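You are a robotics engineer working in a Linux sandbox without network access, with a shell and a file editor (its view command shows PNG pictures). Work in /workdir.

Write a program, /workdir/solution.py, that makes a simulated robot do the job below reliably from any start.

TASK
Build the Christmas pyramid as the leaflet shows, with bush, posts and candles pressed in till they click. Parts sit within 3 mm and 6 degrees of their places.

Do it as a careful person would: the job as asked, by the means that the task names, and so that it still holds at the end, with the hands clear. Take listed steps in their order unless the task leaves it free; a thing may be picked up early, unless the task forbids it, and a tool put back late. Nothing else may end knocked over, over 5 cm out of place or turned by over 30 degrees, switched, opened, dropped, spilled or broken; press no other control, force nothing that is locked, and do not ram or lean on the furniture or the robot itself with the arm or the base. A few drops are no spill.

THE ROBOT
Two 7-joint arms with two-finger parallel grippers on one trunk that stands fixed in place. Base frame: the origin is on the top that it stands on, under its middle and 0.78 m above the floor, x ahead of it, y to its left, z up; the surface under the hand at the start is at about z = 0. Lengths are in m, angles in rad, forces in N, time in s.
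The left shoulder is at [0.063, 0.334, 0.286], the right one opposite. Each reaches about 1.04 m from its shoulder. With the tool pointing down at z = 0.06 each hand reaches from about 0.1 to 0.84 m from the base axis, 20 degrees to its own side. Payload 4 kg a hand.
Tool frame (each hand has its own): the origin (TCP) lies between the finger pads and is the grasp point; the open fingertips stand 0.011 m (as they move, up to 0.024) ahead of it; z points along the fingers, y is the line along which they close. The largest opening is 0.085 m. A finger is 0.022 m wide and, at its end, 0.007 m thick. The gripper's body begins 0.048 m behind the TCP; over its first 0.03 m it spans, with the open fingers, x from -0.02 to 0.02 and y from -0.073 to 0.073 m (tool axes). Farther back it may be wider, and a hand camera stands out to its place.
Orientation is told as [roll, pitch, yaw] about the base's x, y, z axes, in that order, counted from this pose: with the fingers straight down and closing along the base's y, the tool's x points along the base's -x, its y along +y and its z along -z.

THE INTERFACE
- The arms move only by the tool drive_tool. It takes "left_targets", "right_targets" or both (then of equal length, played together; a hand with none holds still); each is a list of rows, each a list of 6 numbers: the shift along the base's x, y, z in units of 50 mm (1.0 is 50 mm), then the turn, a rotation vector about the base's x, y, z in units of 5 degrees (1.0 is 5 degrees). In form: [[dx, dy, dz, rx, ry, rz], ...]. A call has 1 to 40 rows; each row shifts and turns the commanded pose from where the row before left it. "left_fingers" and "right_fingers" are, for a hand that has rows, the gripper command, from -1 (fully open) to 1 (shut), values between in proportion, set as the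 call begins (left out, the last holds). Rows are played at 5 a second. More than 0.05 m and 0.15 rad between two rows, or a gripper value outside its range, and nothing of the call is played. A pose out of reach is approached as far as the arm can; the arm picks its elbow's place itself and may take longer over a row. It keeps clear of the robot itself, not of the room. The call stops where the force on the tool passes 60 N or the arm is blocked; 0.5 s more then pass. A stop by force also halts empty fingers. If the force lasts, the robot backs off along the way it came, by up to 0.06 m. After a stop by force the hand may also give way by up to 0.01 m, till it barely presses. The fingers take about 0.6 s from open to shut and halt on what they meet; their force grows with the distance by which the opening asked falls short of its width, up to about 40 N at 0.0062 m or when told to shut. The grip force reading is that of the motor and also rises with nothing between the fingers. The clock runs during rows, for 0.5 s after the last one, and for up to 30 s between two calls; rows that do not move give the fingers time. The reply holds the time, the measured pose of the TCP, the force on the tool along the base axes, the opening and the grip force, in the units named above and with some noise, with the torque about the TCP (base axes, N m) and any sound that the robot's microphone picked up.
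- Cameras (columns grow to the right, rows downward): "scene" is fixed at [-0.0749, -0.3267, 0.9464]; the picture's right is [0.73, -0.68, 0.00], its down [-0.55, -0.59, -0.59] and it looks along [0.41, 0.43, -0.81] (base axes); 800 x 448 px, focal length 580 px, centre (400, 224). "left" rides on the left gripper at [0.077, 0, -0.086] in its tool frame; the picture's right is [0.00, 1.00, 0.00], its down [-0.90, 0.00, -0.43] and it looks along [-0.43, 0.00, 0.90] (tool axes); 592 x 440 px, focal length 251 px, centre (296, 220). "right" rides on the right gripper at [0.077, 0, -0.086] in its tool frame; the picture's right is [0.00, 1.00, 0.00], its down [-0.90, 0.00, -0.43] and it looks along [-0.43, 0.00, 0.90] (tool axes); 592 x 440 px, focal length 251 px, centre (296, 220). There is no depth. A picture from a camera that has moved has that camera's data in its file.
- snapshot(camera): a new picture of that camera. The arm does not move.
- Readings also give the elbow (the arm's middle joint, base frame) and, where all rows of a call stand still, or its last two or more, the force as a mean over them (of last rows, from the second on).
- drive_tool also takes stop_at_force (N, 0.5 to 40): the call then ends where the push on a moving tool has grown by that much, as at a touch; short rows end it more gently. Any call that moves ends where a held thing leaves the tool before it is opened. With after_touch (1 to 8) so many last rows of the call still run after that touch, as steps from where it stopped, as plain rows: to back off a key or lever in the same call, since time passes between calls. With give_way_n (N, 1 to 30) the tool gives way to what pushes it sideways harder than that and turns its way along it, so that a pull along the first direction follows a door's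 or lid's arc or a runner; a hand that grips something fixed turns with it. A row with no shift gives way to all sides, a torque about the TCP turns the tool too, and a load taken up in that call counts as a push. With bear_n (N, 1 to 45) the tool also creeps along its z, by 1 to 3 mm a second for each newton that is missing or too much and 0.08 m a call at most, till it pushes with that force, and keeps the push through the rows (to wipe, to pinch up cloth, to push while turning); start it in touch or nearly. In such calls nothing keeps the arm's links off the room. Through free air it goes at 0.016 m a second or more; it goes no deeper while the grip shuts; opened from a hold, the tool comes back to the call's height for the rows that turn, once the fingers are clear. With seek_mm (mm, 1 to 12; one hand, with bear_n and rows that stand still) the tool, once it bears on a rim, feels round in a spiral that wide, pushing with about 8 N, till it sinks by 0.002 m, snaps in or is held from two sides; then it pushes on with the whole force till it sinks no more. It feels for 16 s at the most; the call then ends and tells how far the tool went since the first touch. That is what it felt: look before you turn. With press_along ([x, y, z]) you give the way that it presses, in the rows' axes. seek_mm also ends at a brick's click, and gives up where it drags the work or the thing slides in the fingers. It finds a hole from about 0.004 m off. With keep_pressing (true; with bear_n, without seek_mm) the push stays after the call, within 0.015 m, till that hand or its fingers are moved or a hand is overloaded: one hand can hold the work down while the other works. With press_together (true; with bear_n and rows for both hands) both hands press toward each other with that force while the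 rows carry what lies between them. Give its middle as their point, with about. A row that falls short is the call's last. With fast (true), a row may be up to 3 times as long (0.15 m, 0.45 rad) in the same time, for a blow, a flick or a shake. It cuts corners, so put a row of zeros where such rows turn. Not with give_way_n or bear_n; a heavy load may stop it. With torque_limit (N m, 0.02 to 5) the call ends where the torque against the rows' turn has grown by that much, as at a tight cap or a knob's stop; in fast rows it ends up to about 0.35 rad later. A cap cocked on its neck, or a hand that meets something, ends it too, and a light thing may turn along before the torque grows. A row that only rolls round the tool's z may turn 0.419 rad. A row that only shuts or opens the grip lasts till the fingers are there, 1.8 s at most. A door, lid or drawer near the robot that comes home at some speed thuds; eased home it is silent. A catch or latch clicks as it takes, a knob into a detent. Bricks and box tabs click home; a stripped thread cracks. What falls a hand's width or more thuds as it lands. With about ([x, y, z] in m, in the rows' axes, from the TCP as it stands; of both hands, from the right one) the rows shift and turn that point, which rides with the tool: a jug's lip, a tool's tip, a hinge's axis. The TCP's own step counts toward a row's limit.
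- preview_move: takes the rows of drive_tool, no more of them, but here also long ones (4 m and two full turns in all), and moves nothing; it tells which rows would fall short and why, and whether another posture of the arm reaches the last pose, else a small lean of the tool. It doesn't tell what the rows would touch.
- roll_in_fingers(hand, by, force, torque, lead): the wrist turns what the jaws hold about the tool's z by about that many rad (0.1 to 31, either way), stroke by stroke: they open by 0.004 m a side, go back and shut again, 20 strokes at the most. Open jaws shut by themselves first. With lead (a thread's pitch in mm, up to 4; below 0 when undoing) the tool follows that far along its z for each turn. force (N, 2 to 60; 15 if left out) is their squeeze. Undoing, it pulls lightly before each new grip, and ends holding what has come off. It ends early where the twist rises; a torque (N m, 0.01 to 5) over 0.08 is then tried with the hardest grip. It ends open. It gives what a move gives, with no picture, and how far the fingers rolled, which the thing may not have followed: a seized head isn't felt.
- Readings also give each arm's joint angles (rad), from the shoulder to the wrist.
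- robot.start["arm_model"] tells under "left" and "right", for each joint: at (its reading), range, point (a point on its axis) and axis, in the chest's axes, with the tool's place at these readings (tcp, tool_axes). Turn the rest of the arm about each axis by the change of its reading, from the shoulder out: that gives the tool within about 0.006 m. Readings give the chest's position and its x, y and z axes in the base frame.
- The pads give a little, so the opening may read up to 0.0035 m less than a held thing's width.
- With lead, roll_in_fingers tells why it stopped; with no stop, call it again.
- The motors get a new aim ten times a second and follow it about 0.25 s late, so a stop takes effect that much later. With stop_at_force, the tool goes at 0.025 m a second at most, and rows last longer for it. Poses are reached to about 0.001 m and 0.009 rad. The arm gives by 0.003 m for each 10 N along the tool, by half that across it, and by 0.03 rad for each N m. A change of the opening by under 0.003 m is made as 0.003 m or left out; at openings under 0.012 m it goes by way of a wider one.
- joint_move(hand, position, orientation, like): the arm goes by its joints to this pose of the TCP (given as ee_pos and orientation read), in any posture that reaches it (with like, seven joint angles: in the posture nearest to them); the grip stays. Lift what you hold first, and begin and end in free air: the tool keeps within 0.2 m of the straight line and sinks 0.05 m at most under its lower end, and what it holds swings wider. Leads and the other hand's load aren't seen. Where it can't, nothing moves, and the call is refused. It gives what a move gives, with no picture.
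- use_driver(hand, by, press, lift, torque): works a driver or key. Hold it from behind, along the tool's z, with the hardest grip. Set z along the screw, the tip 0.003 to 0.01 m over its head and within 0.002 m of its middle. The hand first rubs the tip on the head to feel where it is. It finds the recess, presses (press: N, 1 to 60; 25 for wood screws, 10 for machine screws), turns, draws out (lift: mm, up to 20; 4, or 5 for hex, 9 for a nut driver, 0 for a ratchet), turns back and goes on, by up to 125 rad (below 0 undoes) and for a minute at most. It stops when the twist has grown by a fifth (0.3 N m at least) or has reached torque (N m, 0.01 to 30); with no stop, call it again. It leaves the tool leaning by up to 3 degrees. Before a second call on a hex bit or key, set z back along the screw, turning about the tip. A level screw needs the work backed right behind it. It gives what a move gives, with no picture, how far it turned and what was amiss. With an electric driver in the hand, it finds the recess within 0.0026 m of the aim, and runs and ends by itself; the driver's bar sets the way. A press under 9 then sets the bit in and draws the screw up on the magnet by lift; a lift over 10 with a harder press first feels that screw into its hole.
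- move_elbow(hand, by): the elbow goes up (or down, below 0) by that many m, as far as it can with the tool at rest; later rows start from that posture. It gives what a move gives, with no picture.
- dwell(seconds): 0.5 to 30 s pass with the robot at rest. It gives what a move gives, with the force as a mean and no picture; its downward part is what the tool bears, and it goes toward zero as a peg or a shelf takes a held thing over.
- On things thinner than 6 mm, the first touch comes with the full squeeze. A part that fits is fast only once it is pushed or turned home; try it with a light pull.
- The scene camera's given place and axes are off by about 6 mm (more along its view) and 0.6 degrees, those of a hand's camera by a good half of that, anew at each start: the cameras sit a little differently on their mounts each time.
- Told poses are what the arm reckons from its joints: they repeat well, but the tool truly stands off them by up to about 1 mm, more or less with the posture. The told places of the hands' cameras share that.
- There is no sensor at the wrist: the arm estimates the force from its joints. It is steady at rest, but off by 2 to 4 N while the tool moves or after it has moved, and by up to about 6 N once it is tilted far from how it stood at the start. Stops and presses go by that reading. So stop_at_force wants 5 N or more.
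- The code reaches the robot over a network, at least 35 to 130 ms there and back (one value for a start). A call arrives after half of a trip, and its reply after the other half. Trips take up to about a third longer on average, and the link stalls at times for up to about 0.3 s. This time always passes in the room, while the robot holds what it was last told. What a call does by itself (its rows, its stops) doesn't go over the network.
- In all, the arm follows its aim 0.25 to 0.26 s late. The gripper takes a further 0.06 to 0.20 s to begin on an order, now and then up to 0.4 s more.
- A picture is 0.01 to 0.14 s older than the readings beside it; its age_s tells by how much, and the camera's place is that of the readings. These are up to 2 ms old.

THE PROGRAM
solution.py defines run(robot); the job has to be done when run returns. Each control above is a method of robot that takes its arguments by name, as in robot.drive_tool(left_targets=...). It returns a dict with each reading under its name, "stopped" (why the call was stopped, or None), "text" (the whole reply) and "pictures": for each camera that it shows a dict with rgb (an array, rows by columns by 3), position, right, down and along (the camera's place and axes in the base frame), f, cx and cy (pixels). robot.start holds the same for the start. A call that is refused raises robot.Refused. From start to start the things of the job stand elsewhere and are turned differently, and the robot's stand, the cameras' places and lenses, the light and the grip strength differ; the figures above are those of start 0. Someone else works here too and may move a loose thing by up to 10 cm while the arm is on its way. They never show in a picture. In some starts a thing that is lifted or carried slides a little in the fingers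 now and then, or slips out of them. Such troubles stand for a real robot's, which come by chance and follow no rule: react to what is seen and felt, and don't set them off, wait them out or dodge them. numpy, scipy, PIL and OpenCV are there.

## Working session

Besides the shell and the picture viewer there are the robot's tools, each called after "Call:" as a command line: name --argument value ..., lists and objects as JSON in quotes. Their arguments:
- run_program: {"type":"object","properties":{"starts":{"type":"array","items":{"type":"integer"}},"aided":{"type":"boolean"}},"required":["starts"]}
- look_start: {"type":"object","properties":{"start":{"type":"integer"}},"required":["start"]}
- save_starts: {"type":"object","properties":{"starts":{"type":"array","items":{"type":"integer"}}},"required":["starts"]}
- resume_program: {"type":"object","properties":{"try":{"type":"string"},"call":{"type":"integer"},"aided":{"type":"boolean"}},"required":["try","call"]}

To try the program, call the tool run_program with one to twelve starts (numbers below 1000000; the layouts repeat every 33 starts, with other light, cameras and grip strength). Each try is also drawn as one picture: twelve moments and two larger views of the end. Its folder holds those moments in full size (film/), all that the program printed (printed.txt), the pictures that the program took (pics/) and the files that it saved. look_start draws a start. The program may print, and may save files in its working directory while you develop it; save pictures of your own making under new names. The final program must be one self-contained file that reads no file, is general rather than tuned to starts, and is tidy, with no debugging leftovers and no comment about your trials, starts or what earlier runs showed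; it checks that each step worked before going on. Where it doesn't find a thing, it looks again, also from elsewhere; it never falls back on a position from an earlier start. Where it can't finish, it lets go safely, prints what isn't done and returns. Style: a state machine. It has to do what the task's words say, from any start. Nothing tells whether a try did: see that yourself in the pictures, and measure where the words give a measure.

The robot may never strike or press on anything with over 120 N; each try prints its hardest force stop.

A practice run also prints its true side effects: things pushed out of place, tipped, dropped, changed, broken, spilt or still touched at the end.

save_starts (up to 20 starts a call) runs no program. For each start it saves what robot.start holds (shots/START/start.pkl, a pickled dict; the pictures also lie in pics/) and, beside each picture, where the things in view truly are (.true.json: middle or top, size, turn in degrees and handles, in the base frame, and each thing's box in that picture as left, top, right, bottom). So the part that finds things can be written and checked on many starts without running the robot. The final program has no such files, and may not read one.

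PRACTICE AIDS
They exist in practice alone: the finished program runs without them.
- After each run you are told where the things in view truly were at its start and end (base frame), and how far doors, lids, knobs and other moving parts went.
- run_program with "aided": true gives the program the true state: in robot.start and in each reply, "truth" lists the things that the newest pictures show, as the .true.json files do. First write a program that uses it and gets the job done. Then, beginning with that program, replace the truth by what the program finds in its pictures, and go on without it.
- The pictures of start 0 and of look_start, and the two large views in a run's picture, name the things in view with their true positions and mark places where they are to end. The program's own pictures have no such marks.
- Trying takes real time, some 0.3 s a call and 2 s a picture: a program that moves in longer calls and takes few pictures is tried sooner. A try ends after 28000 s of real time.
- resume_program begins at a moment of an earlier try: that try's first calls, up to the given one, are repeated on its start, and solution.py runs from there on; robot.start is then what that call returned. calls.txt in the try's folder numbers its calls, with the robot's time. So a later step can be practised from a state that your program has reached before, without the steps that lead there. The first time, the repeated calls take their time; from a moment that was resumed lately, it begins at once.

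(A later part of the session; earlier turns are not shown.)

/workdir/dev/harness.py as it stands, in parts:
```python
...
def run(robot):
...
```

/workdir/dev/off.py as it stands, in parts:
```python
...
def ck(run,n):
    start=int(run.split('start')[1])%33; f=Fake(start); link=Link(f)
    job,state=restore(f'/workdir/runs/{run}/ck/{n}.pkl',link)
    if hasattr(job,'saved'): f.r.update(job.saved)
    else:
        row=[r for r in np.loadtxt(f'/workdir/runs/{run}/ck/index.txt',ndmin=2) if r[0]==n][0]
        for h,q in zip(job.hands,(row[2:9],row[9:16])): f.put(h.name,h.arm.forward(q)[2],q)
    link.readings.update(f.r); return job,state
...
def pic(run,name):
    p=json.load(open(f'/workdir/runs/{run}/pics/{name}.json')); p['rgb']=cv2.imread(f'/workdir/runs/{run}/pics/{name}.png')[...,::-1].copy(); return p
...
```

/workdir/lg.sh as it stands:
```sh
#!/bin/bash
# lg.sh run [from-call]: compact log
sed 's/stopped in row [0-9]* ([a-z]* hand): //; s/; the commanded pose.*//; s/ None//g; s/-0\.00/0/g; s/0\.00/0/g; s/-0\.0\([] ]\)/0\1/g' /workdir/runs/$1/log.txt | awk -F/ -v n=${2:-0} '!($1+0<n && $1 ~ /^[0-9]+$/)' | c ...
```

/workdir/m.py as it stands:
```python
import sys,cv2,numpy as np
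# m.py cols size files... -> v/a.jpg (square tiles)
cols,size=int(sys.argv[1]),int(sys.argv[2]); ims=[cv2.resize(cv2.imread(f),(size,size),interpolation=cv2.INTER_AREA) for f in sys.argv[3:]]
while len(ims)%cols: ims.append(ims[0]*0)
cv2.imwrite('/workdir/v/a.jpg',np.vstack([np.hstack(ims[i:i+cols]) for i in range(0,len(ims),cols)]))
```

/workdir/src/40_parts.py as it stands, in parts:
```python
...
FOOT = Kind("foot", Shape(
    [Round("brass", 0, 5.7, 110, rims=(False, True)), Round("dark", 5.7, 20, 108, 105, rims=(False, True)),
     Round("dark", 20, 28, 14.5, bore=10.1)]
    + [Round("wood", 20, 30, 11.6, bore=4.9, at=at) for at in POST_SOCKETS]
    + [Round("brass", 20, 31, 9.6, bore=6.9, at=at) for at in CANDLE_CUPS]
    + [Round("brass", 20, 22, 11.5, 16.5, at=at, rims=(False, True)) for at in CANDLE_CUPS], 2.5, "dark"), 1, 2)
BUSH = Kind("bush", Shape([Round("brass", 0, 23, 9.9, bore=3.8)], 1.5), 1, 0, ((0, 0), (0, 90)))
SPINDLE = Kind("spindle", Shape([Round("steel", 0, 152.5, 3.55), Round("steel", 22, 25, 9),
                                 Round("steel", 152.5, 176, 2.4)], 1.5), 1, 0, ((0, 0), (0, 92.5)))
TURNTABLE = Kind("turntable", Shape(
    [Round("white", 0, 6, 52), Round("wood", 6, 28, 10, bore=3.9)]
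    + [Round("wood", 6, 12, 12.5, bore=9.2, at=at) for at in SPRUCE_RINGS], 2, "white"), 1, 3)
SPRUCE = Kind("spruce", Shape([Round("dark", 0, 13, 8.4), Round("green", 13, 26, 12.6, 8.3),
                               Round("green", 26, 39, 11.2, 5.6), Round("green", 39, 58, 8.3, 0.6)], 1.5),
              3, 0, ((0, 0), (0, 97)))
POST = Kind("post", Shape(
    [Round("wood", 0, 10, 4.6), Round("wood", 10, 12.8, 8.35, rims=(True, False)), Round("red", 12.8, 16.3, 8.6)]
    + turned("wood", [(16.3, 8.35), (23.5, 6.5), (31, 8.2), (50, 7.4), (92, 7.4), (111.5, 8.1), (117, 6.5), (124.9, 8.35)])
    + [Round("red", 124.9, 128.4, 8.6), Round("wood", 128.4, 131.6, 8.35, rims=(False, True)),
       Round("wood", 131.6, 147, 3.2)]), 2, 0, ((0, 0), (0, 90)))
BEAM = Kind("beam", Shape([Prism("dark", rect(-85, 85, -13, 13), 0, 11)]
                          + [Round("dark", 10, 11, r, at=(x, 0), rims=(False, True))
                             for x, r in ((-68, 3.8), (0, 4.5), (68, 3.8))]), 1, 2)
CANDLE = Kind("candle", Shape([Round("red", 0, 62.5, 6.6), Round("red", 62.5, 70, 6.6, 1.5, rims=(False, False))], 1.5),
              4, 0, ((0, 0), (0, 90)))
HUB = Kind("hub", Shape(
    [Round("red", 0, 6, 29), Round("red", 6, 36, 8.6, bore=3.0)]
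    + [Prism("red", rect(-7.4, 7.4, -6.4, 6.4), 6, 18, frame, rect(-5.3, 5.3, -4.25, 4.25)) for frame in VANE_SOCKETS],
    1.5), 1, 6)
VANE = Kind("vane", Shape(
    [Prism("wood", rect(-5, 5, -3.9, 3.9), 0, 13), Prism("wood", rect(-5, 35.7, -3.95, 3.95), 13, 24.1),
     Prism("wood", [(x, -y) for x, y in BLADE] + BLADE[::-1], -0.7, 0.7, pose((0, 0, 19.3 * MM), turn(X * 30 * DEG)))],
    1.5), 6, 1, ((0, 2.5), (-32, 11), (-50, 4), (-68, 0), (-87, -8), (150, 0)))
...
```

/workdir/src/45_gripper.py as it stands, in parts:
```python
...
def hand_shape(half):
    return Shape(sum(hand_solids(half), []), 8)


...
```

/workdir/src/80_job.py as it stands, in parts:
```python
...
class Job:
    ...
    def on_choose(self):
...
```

```bash
cd /workdir; ./lg.sh 017_start7 | grep -v "miss\|-- "
```

```text
0/0 resume 0 /workdir/runs/016_start7/ck 228
228/0 PLAN post right seat 1 cost 0.24 0.13 0.11 grasp (0 0 109 0 0 0) take (471 -209 117 0 0 56) 31.00 put (360 -148 138 0 0 120) 31.00
234/475 close 0.72 306.82 [470.5 -209.7 9.1 -0.1 -0.1 51.1] moved [-0.4 0.1 1.1 0 0 -4.9]
237/479 grasped 16.50 of 15.00 [-0.01 0.13 -0.52 0.14 0.23 -0.24] [1.20 1.40 -1.50]
238/479 grip 0.68 133.01 [0.19 0.32 -0.37 0.04 -0.21 0] tip [-0.21 0.24 -0.37]
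242/485 grip 0.74 135.87 [-0.02 0.55 -0.26 0.08 0.01 0] tip [-0.01 0.39 -0.26]
242/485 refit foot 0.81 437.29 [360.0 -80.0 8.7 0 -0.1 0.1] moved [-0.25 -0.31 0.17 0 0 0] (truth [0.05 0.01 0.76] -90 0)
245/487 grip 0.74 134.83 [-0.16 0.03 -0.18 -0.08 -0.14 0] tip [-0.43 0.19 -0.18]
245/487 refit foot 0.81 822.60 [359.9 -80.1 8.6 0 -0.1 0.1] moved [-0.06 -0.05 -0.13 0 0.01 0.04] (truth [0.11 0.06 0.89] -90 0)
247/490   probe 7.40 short -0.20 off [0.25 0.20 0] [1.10 2.80 -0.60]
248/491   probe 7.30 short 3.30 off [0.74 0.44 0] [-0.2 1.1 7.4]
249/492   ! drive_tool snap
249/492   pressed True [1.03 0.54 -0.80] [-1.6 0.2 17.1]
253/497 placed 0.74 183.74 [0.46 0.31 0.99 0.30 -0.02 0] (truth [0.12 0.04 0.87] -27.00 0)
253/497 PLAN post right seat 0 cost 0.10 0.04 0.05 grasp (0 0 109 0 0 0) take (471 -269 117 0 0 79) 31.00 put (360 -12 138 0 0 105) 31.00
259/504 close 0.75 300.24 [470.5 -269.8 9.2 -0.1 0.0 81.3] moved [-0.32 0.23 1.13 0.01 0.01 2.05]
262/508 grasped 16.50 of 15.00 [0.32 0.17 0.08 0.04 -0.12 -0.09] [2.90 1.20 -0.40]
263/508 grip 0.71 133.30 [0.30 0.34 -0.34 0.27 -0.27 0] tip [-0.22 -0.16 -0.34]
267/514 grip 0.69 135.34 [-0.01 0.20 -0.07 -0.12 -0.14 0] tip [-0.29 0.44 -0.06]
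267/514 refit foot 0.86 307.42 [360.3 -79.8 8.5 0 -0.1 0.1] moved [0.36 0.31 -0.11 0 0 -0.02] (truth [-0.25 -0.25 0.99] -90 0)
270/516 grip 0.64 134.54 [-0.17 -0.02 -0.04 -0.10 0.04 0] tip [-0.09 0.17 -0.03]
270/516 refit foot 0.82 727.99 [360.3 -79.7 8.4 0 -0.1 0.1] moved [-0.02 0.02 -0.15 0.01 0 -0.01] (truth [-0.23 -0.27 1.14] -90 0)
272/518   probe 6.56 short -0.14 off [-0.25 0.07 0] [1.20 2.30 -0.50]
273/520   probe 7.36 short 4.36 off [0.23 0.47 0] [1.5 1.9 7.7]
274/521   ! drive_tool snap
274/521   pressed True [0.70 2.45 -0.33] [-1.5 1.4 15.1]
279/526 placed 0.76 185.81 [0.43 -0.60 0.76 -0.12 -0.10 0] (truth [0.05 -0.28 1.14] -64.00 0)
279/526 PLAN beam right seat 0 cost 0.78 0.59 0.19 grasp (0 0 27 0 0 0) take (167 -65 36 0 0 -128) 42.00 put (360 -80 187 0 0 90) 42.00
285/537 close 0.84 407.57 [166.5 -65.1 8.5 0.0 0.0 -128.1] moved [0.60 -0.56 -0.36 0.02 0.01 0.13]
288/541 grasped 26.00 of 26.00 [-0.30 -0.50 -0.40 -0.17 -0.01 -0.07] [1.6 3.3 -0.5]
289/541 grip 0.87 190.84 [-0.36 0.31 0.10 -0.04 0 0.11] tip [-0.36 0.33 0.10]
296/556 grip 0.78 194.87 [-0.05 -0.30 1.81 -0.02 -0.26 -0.15] tip [-0.17 -0.29 1.81]
296/556 refit foot 0.75 764.85 [360.5 -79.8 8.8 0 -0.1 0.1] moved [0.21 -0.07 0.40 0 0 -0.03] (truth [-0.44 -0.20 0.73] -90 0)
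296/556 refit spindle 0.69 171.70 [360.6 -79.8 31.8 0.2 -0.3 0.1] moved [0.8 -0.7 -1.8 1.2 0.3 -164.9] (truth [-0.29 0.08 0.23] -85.00 0)
300/561   probe 12.36 short 0.16 off [-0.04 0.45 0] [1.20 2.60 -1.40]
302/563   probe 6.25 short -0.05 off [-0.16 -0.27 0] [0.20 1.80 -1.40]
304/566   probe 5.65 short -0.05 off [0.01 -0.14 0] [1.30 2.00 -1.60]
305/567   probe 12.45 short 2.05 off [0.14 0.26 0] [0.90 2.30 2.20]
305/567   pressed True [0.14 0.26 0.55] [0.90 2.30 2.20]
308/570 placed 0.75 222.41 [0.32 -0.38 -0.33 0.20 -0.06 0.01] (truth [0.85 -0.22 0.73] -90 0)
308/570 PLAN candle right seat 2 cost 1.04 0.08 0.07 grasp (4 0 66 0 12 0) take (338 -306 74 0 12 60) 29.20 put (288 -23 94 0 12 135) 29.20
315/579 close 0.71 101.73 [335.2 -309.9 8.7 0 0.0 66.6] moved [-0.5 0.4 0.2 0 0.0 6.6]
318/583 grasped 14.00 of 13.20 [0.47 0.41 -0.28 0.01 -0.03 -0.06] [1.60 1.70 -0.30]
319/583 grip 0.60 22.56 [0.25 0.36 0.05 0.04 0.06 0.01] tip [0.31 0.31 0.06]
324/594 grip 0.73 40.26 [0.11 0.19 -0.08 0.15 -0.65 0.03] tip [-0.63 0.01 -0.20]
324/594 refit foot 0.84 270.68 [360.4 -79.9 8.3 0 -0.1 0.1] moved [-0.02 -0.12 -0.46 0 0 0.04] (truth [-0.42 -0.08 1.19] -90 0)
327/596 grip 0.62 40.46 [-0.52 0.02 -0.21 0.01 0.29 0] tip [-0.18 0.01 -0.16]
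327/596 refit foot 0.78 525.38 [360.4 -79.9 8.3 0 -0.1 0.1] moved [-0.02 0.05 0.02 0 0.01 -0.03] (truth [-0.40 -0.14 1.18] -90 0)
329/598   probe 7.44 short -0.06 off [-0.16 -0.17 0] [2.40 2.70 0.70]
330/600   probe 8.44 short 3.05 off [-0.08 0.04 0] [-0.4 1.3 8.1]
331/601   ! drive_tool snap
331/601   pressed True [0.40 0.11 0.25] [-0.1 -0.9 20.4]
335/605 placed 0.72 50.47 [0.68 -1.01 1.42 -0.56 -0.34 0.01] 
335/605 PLAN candle right seat 3 cost 1.09 0.10 0.09 grasp (4 0 66 0 12 0) take (335 -241 74 0 12 105) 29.20 put (288 -132 94 0 12 150) 29.20
344/617 close 0.75 104.75 [335.5 -244.9 8.2 0 0.0 111.8] moved [-0.2 0.2 -0.1 0 0.0 6.5]
347/621 grasped 14.00 of 13.20 [0.52 -0.26 -0.41 -0.15 0.09 0.11] [1.80 2.60 -0.20]
348/621 grip 0.57 20.40 [-0.02 0.14 -0.01 -0.21 -0.07 -0.05] tip [-0.09 0.40 -0.02]
353/629 grip 0.77 36.03 [-0.13 0.11 -0.07 -0.16 0.05 -0.03] tip [-0.07 0.30 -0.06]
353/629 refit foot 0.76 339.36 [360.3 -79.7 8.5 0 -0.1 0.1] moved [-0.17 0.18 0.15 0 0 0.02] (truth [-0.23 -0.32 1.03] -90 0)
356/631 grip 0.69 37.80 [-0.13 -0.28 -0.11 0.04 0.36 0.01] tip [0.28 -0.33 -0.04]
356/631 refit foot 0.72 519.94 [360.1 -79.9 8.6 0 -0.1 0.1] moved [-0.15 -0.19 0.14 -0.01 0 -0.03] (truth [-0.08 -0.13 0.88] -90 0)
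359/634   probe 6.60 short 0.60 off [-0.04 0.12 0] [1.60 1.00 -0.60]
360/636   probe 9.10 short 2.00 off [0.16 0.45 0] [1.3 0.9 5.9]
361/637   ! drive_tool snap
361/637   pressed True [0.21 0.01 -0.69] [1.1 -1.6 20.4]
365/642 placed 0.68 49.91 [1.55 -0.97 0.87 -0.44 -0.46 -0.01] 
365/642 PLAN candle right seat 0 cost 1.18 0.15 0.12 grasp (-4 0 66 0 -12 0) take (338 -378 74 0 -12 120) 29.20 put (433 -27 95 0 -12 165) 29.20
372/652 close 0.74 144.51 [335.5 -375.0 9.1 0.0 0.0 119.8] moved [-0.14 0.45 0.79 0.02 0.03 -0.17]
375/656 grasped 14.00 of 13.20 [1.11 0.06 0.15 0.23 -0.33 -0.10] [2.4 3.0 0.2]
376/656 grip 0.77 46.71 [0.74 0.27 0.09 -0.09 0.48 0.02] tip [1.29 0.38 0.01]
380/663 grip 0.83 68.25 [1.15 0.15 0.22 0.10 -1.98 -0.02] tip [-1.09 0.03 0.57]
380/663 refit foot 0.73 309.38 [360.3 -79.8 8.0 0 -0.1 0.1] moved [0.17 0.10 -0.64 0 0 0.02] (truth [-0.25 -0.23 1.52] -90 0)
383/665 grip 0.78 70.33 [-0.13 0.12 -0.08 -0.07 0.12 0.01] tip [0.01 0.20 -0.10]
383/665 refit foot 0.70 608.03 [360.0 -79.8 8.0 0 -0.1 0] moved [-0.23 -0.07 0.01 -0.01 0 -0.10] (truth [-0.02 -0.16 1.51] -90 0)
386/669   probe 6.85 short -0.06 off [0.38 -0.44 0] [1.90 0.70 -1.60]
387/670   probe 8.44 short 5.65 off [0.48 0.11 0] [0.9 -0.6 9.1]
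388/671   ! drive_tool snap
388/671   pressed True [2.6 -0.7 3.2] [0.2 -4.2 21.4]
393/677 placed 0.76 87.64 [1.26 0.23 1.64 0.60 -0.90 -0.02] 
393/677 PLAN candle right seat 1 cost 1.07 0.11 0.06 grasp (-4 0 66 0 -12 0) take (340 -441 74 0 -12 165) 29.20 put (433 -134 94 0 -12 180) 29.20
399/686 close 0.76 144.27 [335.6 -440.0 8.6 0 0.0 168.4] moved [0.3 0.4 0.3 0 0.0 3.4]
402/689 grasped 14.00 of 13.20 [0.51 0 -0.74 -0.08 0.02 -0.28] [0.10 2.80 -1.60]
403/689 grip 0.77 46.69 [-0.58 0.48 -0.15 0.47 0.74 -0.10] tip [0.27 -0.09 -0.27]
407/695 grip 0.82 64.61 [-0.12 0.09 -0.10 0.18 -1.15 -0.04] tip [-1.44 -0.12 0.09]
407/695 refit foot 0.72 360.10 [360.0 -80.0 8.5 0 -0.1 0.1] moved [-0.02 -0.11 0.50 0.01 0 0.14] (truth [0.01 -0.05 1.01] -90 0)
412/702 grip 0.78 63.69 [-0.36 -0.16 -0.01 0.11 0.18 -0.02] tip [-0.15 -0.29 -0.04]
412/702 refit foot 0.69 649.76 [360.2 -80.0 8.4 0.0 -0.1 0.1] moved [0.13 -0.03 -0.05 0.01 0 0.01] (truth [-0.13 -0.02 1.06] -90 0)
415/705   probe 6.68 short 0.68 off [-0.30 -0.12 0] [3.9 1.6 -0.9]
416/707   probe 9.18 short 3.29 off [-0.05 0.15 0] [0.1 0.6 8.6]
417/708   ! drive_tool snap
417/708   pressed True [0.09 0.50 0.68] [-2.0 0.7 21.2]
421/712 placed 0.77 89.97 [1.66 0.28 1.28 0.03 -1.22 0.01] 
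421/712 PLAN hub right seat 0 cost 0.67 0.04 0.63 grasp (0 0 45 0 0 0) take (456 71 54 0 0 -180) 33.20 put (359 -81 229 0 0 -180) 33.20
428/721 close 0.77 1344.22 [455.2 70.2 8.1 0 0 -179.9] moved [0.45 0.54 -0.37 0 -0.01 -0.15]
431/725 grasped 16.80 of 17.20 [0.07 0.67 1.07 0.29 0.11 -0.01] [0 1.00 -0.80]
432/725 grip 0.73 441.29 [-0.30 0.31 0.19 -0.23 -0.36 -0.06] tip [-0.58 0.49 0.19]
439/735 grip 0.65 451.05 [1.19 -0.15 0.96 -0.10 -1.78 0.03] tip [-0.20 -0.07 0.93]
439/735 refit foot 0.75 555.78 [360.4 -79.4 8.1 0.0 -0.1 0.1] moved [0.26 0.56 -0.39 0 0 -0.03] (truth [-0.39 -0.58 1.45] -90 0)
439/735 refit spindle 0.61 108.51 [360.4 -79.5 31.0 0.1 0.0 0.1] moved [-0.20 -0.10 -0.06 -0.06 0.25 0] (truth [-0.45 -0.28 1.00] -85.00 0)
443/739   probe 6.96 short 0.16 off [-0.27 -0.04 0] [1.50 1.60 -1.30]
444/741   probe 21.16 short 3.36 off [0.43 0.80 0] [0.8 1.8 4.7]
444/741   pressed True [0.43 0.81 1.86] [0.8 1.8 4.7]
448/746 placed 0.76 659.57 [0.09 -0.07 -0.15 0.02 0.04 0.25] (truth [-0.40 -0.08 0.50] -90 0)
448/746 PLAN vane right seat 3 cost 1.85 0.31 0.75 grasp (19 0 41 0 12 0) take (227 283 48 -3 15 0) 23.90 put (322 -80 230 0 12 -180) 23.90
454/763 close 0.84 526.59 [204.7 281.7 9.6 -1.2 3.3 0.3] moved [-1.00 1.01 1.53 2.00 0.14 -0.30]
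457/767 grasped 8.10 of 7.90 [0.34 -0.23 0.33 -0.15 0.07 0.11] [1.70 1.10 -0.60]
458/767 grip 0.55 60.06 [1.30 0.17 0.02 -0.20 -0.20 0.27] tip [1.15 0.36 0.05]
462/780 grip 0.65 60.23 [-0.26 0.39 0.02 -0.17 0.08 -0.19] tip [-0.19 0.48 0]
462/780 refit foot 0.72 268.33 [360.4 -79.2 8.3 0 -0.1 0.2] moved [-0.03 0.17 0.29 0 0 0.04] (truth [-0.36 -0.75 1.16] -90 0)
462/780 refit hub 0.81 684.06 [360.5 -79.7 183.8 0.0 0.1 0.4] moved [0.15 0.04 0.02 -0.14 0.07 0.20] (truth [-0.55 -0.33 0.20] -90 0)
465/783 grip 0.73 61.16 [0.84 -0.26 -0.20 -0.31 0.06 0.05] tip [0.88 -0.01 -0.22]
465/783 refit foot 0.70 578.36 [360.4 -79.4 8.4 0.0 -0.1 0.2] moved [0 -0.17 0.04 0 0.01 0] (truth [-0.36 -0.58 1.12] -90 0)
465/783 refit hub 0.78 1279.98 [360.6 -79.8 183.5 -0.1 0.2 0.3] moved [0.04 0 -0.30 -0.09 0.14 -0.02] (truth [-0.66 -0.19 0.46] -90 0)
467/785   probe 6.90 short -0.10 off [-0.12 0.19 0] [1.80 1.70 -2.00]
468/786   probe 9.40 short 2.26 off [0.04 0.63 0] [0.7 2.8 4.4]
468/786   pressed True [0.03 0.63 0.76] [0.7 2.8 4.4]
472/790 placed 0.68 202.32 [0.01 0.03 0.31 0.41 0.48 -0.01] (truth [-1.2 0.2 -6.1] 90 7)
472/790 PLAN vane right seat 2 cost 2.71 1.20 1.10 grasp (14 0 41 0 0 0) take (221 151 50 -1 3 0) 23.90 put (344 -50 231 0 0 120) 23.90
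477/809 close 0.85 462.18 [205.2 150.2 8.7 -0.1 2.8 0.1] moved [0.13 0.32 -0.42 0.75 -0.25 0.08]
480/813 grasped 8.10 of 7.90 [0.12 -0.04 0.35 0.03 0.17 -0.39] [0.40 2.50 -1.90]
481/813 grip 0.74 52.39 [0.38 0.32 -0.07 -0.16 -0.17 0.17] tip [0.25 0.48 -0.03]
485/828 grip 0.80 70.65 [0.51 0.04 0.01 0.12 0.42 -0.40] tip [0.81 -0.14 -0.09]
485/828 refit foot 0.74 261.19 [360.6 -79.6 8.4 0.0 -0.1 0.1] moved [0.21 -0.17 0.05 0 0 -0.04] (truth [-0.57 -0.41 1.07] -90 0)
485/828 refit hub 0.81 481.31 [360.7 -79.9 183.7 0 -2.3 0.1] moved [-0.10 0.09 0.12 0.07 -2.56 -0.19] (truth [0.03 -0.07 0.29] -90 2)
488/831 grip 0.73 69.68 [-0.06 0.09 -0.30 0.04 -0.03 0.02] tip [-0.08 0.07 -0.29]
488/831 refit foot 0.73 557.96 [360.4 -79.7 8.7 0.0 -0.1 0.1] moved [-0.19 -0.07 0.22 0 0.01 0.01] (truth [-0.39 -0.34 0.84] -90 0)
488/831 refit hub 0.79 1084.48 [360.6 -79.9 184.0 0.0 -2.3 0.1] moved [0.04 0.07 0.05 0.06 -0.01 0.02] (truth [0.16 -0.06 0.02] -90 2)
490/834   probe 7.00 short -0.29 off [-0.30 -0.41 0] [1.70 2.70 -0.60]
491/835   probe 9.21 short 1.89 off [-0.61 0.23 0] [0.70 2.80 0.30]
491/835   pressed True [-0.55 0.23 0.37] [0.70 2.80 0.30]
494/838 placed 0.68 239.03 [1.72 0.96 -0.86 1.45 -0.89 -0.28] (truth [-0.8 1.6 -4.9] 30 8)
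494/838 PLAN vane right seat 5 cost 3.18 1.31 1.08 grasp (19 0 41 0 12 0) take (386 151 49 -2 15 0) 23.90 put (378 -113 232 2 11 -59) 23.90
500/860 close 0.87 500.24 [365.0 150.2 8.3 -0.3 2.6 0.2] moved [-0.04 0.04 -0.73 1.47 -0.81 0.19]
503/864 grasped 8.10 of 7.90 [0.62 0.07 0.90 0.19 -0.01 0.15] [1.40 2.40 -1.00]
504/864 grip 0.64 48.69 [0.50 0.37 -0.04 0.15 0.23 0.02] tip [0.67 0.26 -0.07]
508/870 grip 0.56 61.23 [-0.10 0.62 0.10 0.18 0.06 0.18] tip [-0.05 0.51 0.09]
508/870 refit foot 0.75 292.06 [360.3 -79.9 8.9 0 -0.1 0.2] moved [-0.07 -0.20 0.24 0 0 0.07] (truth [-0.33 -0.14 0.60] -90 0)
508/870 refit hub 0.75 658.28 [359.5 -79.0 184.3 -1.1 -1.6 0.1] moved [-0.99 1.10 0.08 -1.14 0.71 -0.15] (truth [-1.01 0.67 -0.27] -90 3)
511/872 grip 0.61 60.85 [0.85 -0.09 0 0.32 -0.17 -0.05] tip [0.72 -0.34 0.03]
511/872 refit foot 0.72 562.55 [360.5 -79.7 8.9 0 -0.1 0.2] moved [0.19 0.20 -0.04 0 0 -0.03] (truth [-0.52 -0.34 0.64] -90 0)
511/872 refit hub 0.77 1218.13 [359.6 -78.9 183.7 -1.5 -2.2 0.1] moved [-0.12 -0.12 -0.57 -0.38 -0.55 0.07] (truth [-0.94 0.47 0.35] -90 3)
513/875   probe 6.85 short 0.34 off [0.05 0.48 0] [0.10 1.40 -1.60]
514/876   probe 9.84 short 0.83 off [0.44 0.10 0] [0.80 2.30 2.00]
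514/876   pressed True [0.50 0.06 -0.66] [0.80 2.30 2.00]
517/880 placed 0.64 197.97 [0.92 1.21 1.37 1.68 -0.13 0.23] (truth [1.4 -2.2 -5.7] -150 5)
517/880 PLAN vane right seat 0 cost 3.46 1.96 1.10 grasp (14 0 41 0 0 0) take (222 217 50 -3 4 1) 23.90 put (392 -78 232 -1 -2 0) 23.90
523/890 close 0.82 540.51 [205.1 216.0 8.9 -0.1 2.9 0.1] moved [0 1.82 -1.08 2.93 -0.98 -0.77]
526/893 grasped 8.10 of 7.90 [-0.47 -0.57 0.61 0 0.18 -0.02] [1.90 2.90 0.30]
527/893 grip 0.55 67.30 [1.72 0.24 0 -0.29 -0.93 0.50] tip [1.05 0.56 0.22]
532/901 grip 0.67 70.86 [-0.26 -0.02 -0.07 -0.36 0.47 0.11] tip [0.08 0.26 -0.20]
532/901 refit foot 0.71 189.99 [360.4 -79.9 8.8 0 -0.1 0.1] moved [-0.16 -0.20 -0.03 0 0.01 -0.06] (truth [-0.36 -0.14 0.67] -90 0)
532/901 refit hub 0.78 597.75 [360.8 -79.7 184.0 0.3 -1.8 0.4] moved [1.35 -0.57 0.25 1.77 0.29 0.37] (truth [-0.23 -0.23 0.06] -90 2)
535/904 grip 0.70 70.98 [0.21 -0.19 0.10 -0.40 0.04 -0.16] tip [0.24 0.05 0.08]
535/904 refit foot 0.69 464.44 [360.3 -79.7 8.5 0 -0.1 0.1] moved [-0.08 0.20 -0.35 0 0.01 0.02] (truth [-0.27 -0.34 1.02] -90 0)
535/904 refit hub 0.78 1116.45 [360.8 -79.4 183.2 0.3 -2.1 0.3] moved [0.05 0.09 -0.35 0.05 -0.27 -0.13] (truth [-0.15 -0.51 0.77] -90 2)
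540/909   probe 7.24 short -0.68 off [0.12 0.28 0] [0.90 2.00 -0.30]
541/911   probe 8.82 short 1.03 off [-0.33 -0.07 0] [1.00 2.10 1.00]
541/911   pressed True [-0.27 -0.06 -0.48] [1.00 2.10 1.00]
544/914 placed 0.66 206.30 [0.10 0.49 -0.36 -0.41 0.33 -0.11] (truth [0.5 0.2 -6.0] -90 5)
544/914 PLAN vane right seat 4 cost 4.84 1.92 2.11 grasp (9 0 41 0 -12 0) take (377 283 49 -3 -8 1) 23.90 put (345 -105 229 2 -11 -120) 23.90
550/923 close 0.85 549.87 [365.0 282.2 9.1 -0.4 3.0 0.0] moved [-0.24 1.41 0.22 2.99 -0.63 -0.61]
553/927 grasped 8.10 of 7.90 [0.27 -0.10 0.21 -0.04 -0.13 0.21] [1.00 1.50 0.40]
554/927 grip 0.73 49.00 [0.39 0.25 -0.02 0.09 -0.02 0.13] tip [0.37 0.23 -0.01]
559/937 grip 0.82 68.00 [0.69 0.27 0.11 -0.20 -0.10 0.33] tip [0.62 0.50 0.14]
559/937 refit foot 0.82 122.86 [360.1 -79.5 8.5 0 -0.1 0.0] moved [-0.18 0.12 0.02 0 0 -0.11] (truth [-0.10 -0.46 1.01] -90 0)
559/937 refit hub 0.73 557.29 [360.4 -79.8 183.5 -0.6 0.2 0.3] moved [-0.25 -0.49 0.20 -0.93 2.35 0.12] (truth [-0.46 0.57 0.55] -90 1)
562/940 grip 0.76 58.00 [-0.16 -0.23 -0.05 0.09 -0.15 -0.11] tip [-0.25 -0.32 0]
562/940 refit foot 0.75 359.88 [360.4 -79.5 8.9 0 -0.1 0.1] moved [0.25 0.06 0.43 0 0 0.09] (truth [-0.34 -0.52 0.58] -90 0)
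562/940 refit hub 0.71 1034.87 [360.6 -80.0 183.1 -0.7 0.2 0.3] moved [-0.06 -0.27 -0.77 -0.06 -0.02 -0.12] (truth [-0.64 0.77 0.89] -90 1)
564/943   probe 6.67 short 0.17 off [0.44 0.35 0] [1.00 1.20 -0.20]
565/944   probe 9.67 short 1.89 off [0.41 0.53 0] [0.5 1.4 3.5]
565/944   pressed True [0.41 0.52 0.38] [0.5 1.4 3.5]
569/948 placed 0.72 182.91 [0.21 -0.33 -1.59 -0.55 -1.50 0.14] (truth [-1.2 -0.6 -5.2] 151.00 6)
569/948 PLAN vane right seat 1 cost 4.84 1.00 2.61 grasp (4 0 39 0 -25 0) take (270 354 33 -32 -12 145) 17.90 put (373 -58 228 0 -24 60) 23.90
575/962 close 0.76 491.03 [290.5 361.0 1.2 -31.8 9.8 132.1] moved [0.95 0.29 1.07 0.09 0.23 0.01]
578/966 grasped 8.10 of 7.90 [-0.01 -0.10 -0.60 0.31 -0.24 0.29] [1.70 2.30 -2.10]
579/966 grip 0.84 54.00 [-0.92 0.16 -0.50 0.26 -0.28 0.05] tip [-1.08 0.03 -0.40]
582/971 grip 0.83 55.00 [-0.21 0.22 -0.22 0.21 -0.30 0.26] tip [-0.39 0.18 -0.11]
582/971 refit foot 0.79 79.43 [360.8 -79.9 9.1 0 -0.1 0.3] moved [0.46 -0.41 0.14 0 0 0.23] (truth [-0.80 -0.11 0.44] -90 0)
582/971 refit hub 0.70 410.64 [360.4 -80.0 184.0 0.5 -0.8 0.7] moved [-0.58 0.36 0.70 1.15 -1.00 0.17] (truth [-0.20 0.19 0.05] -89.00 1)
585/974 grip 0.86 41.00 [-0.37 0.08 -0.03 0.02 0.03 0.01] tip [-0.35 0.07 -0.04]
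585/974 refit foot 0.70 204.46 [360.9 -79.7 9.2 0 -0.1 0.2] moved [0.11 0.15 0.10 0 0 -0.11] (truth [-0.91 -0.26 0.33] -90 0)
585/974 refit hub 0.73 820.83 [360.4 -79.8 183.5 0.5 -1.0 0.7] moved [-0.14 0.12 -0.59 0 -0.26 0.08] (truth [-0.08 -0.09 0.54] -89.00 1)
587/976   probe 6.90 short -0.42 off [0.26 0.49 0] [0.20 2.00 0.40]
588/977   probe 9.08 short 1.37 off [0.52 0.57 0] [2.10 1.90 1.30]
588/977   pressed True [0.55 0.59 -0.12] [2.10 1.90 1.30]
591/981 placed 0.21 188.97 [0.39 2.42 0.37 1.66 0.07 -2.84] (truth [-6.1 3.1 -3.8] -23.00 5)
```

View /workdir/runs/017_start7/film.png

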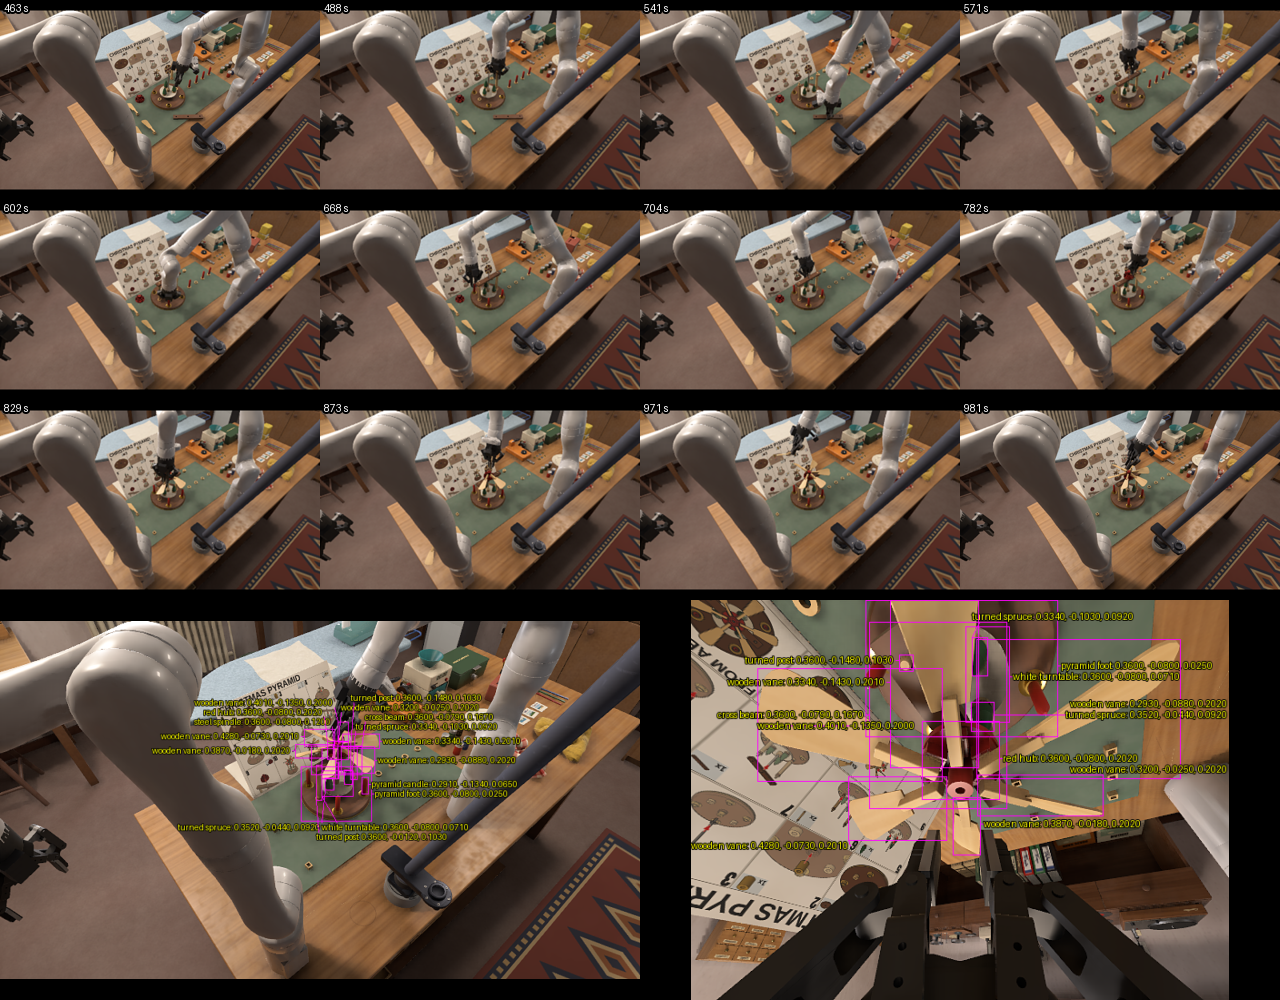

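```bash
cd /workdir; cp -r src data/src_v1
python3 m.py 6 300 $(ls runs/017_start7/o/*{placed,grip}* | sort | tail -n +9 | grep placed) $(ls runs/017_start7/o/*grip* | sort | sed -n '7,12p;16,18p;22,27p')
```

```text
(no output)
```

View /workdir/v/a.jpg

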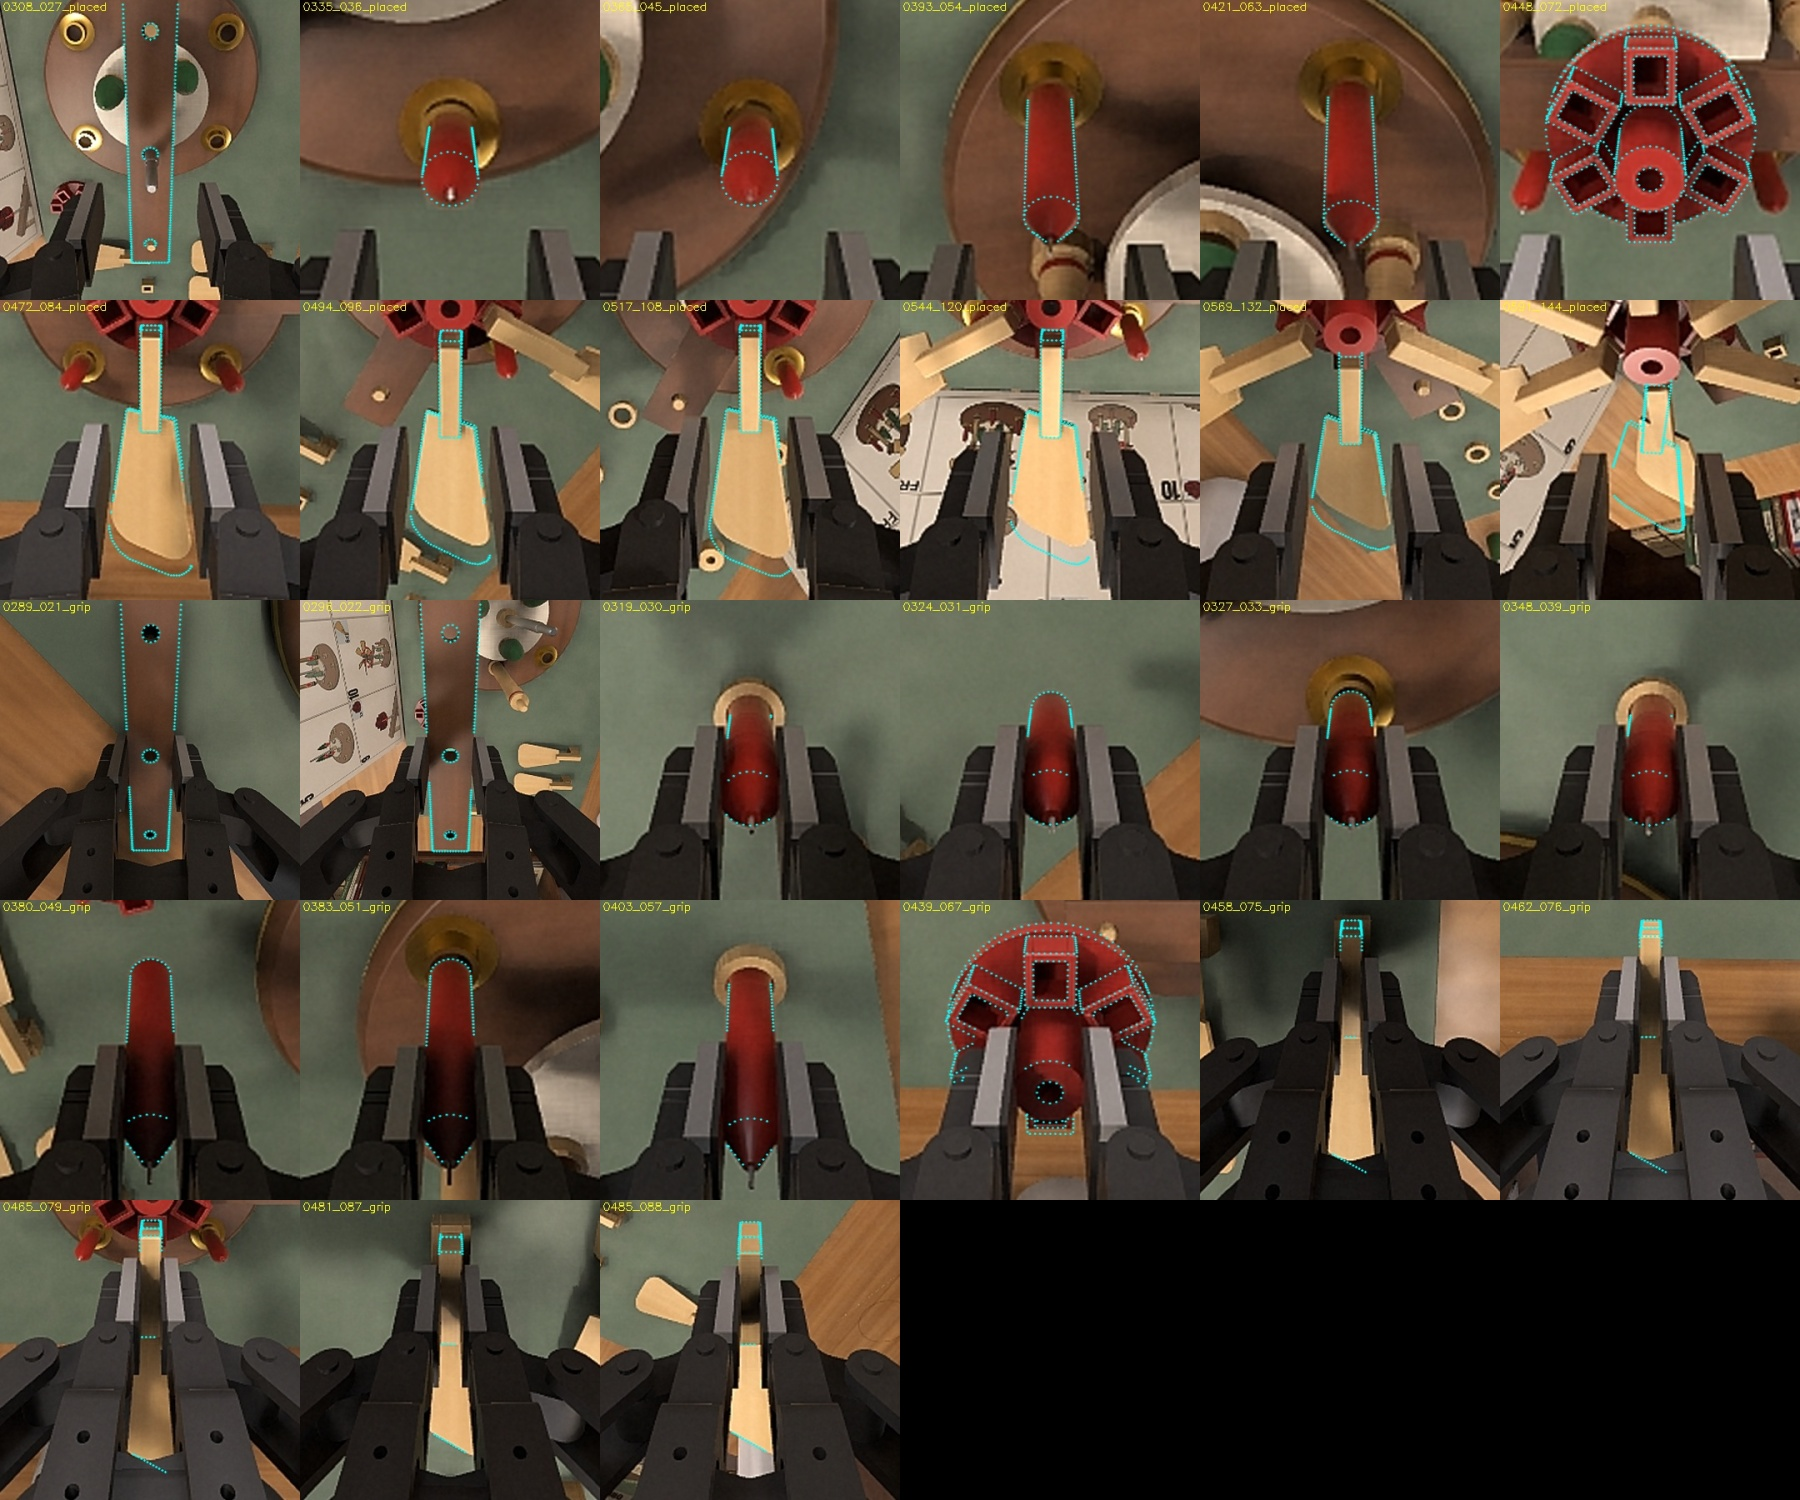

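```bash
cd /workdir
cd v; cat > t.py <<'E'
exec(open('/workdir/dev/off.py').read())
import cProfile,pstats
job,st=ck('014_start7',136)
cProfile.run('job.on_choose()','p.out'); pstats.Stats('p.out').sort_stats('tottime').print_stats(8)
print(len(hand_shape(10).skin),len(hand_shape(10).normals),[ (k.name,len(k.shape.skin)) for k in (FOOT,BUSH,SPINDLE,TURNTABLE,SPRUCE,POST,BEAM,CANDLE,HUB,VANE)])
E
python3 t.py | tail -18; grep -h "candle" ../runs/017_start7/pics/*.true.json 2>/dev/null | head -2
```

```text
         2412863 function calls (2386427 primitive calls) in 9.297 seconds

   Ordered by: internal time
   List reduced from 225 to 8 due to restriction <8>

   ncalls  tottime  percall  cumtime  percall filename:lineno(function)
   173105    2.161    0.000    2.161    0.000 {method 'reduce' of 'numpy.ufunc' objects}
    17788    2.008    0.000    2.008    0.000 {method 'reduceat' of 'numpy.ufunc' objects}
    11634    0.954    0.000    2.851    0.000 solution.py:957(segment_distance)
    17788    0.888    0.000    3.089    0.000 solution.py:301(distance)
    91634    0.800    0.000    0.808    0.000 solution.py:52(carry)
     1662    0.434    0.000    8.461    0.005 solution.py:1007(clearance)


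7926 148 [('foot', 4840), ('bush', 120), ('spindle', 419), ('turntable', 885), ('spruce', 286), ('post', 806), ('beam', 431), ('candle', 236), ('hub', 704), ('vane', 259)]
```

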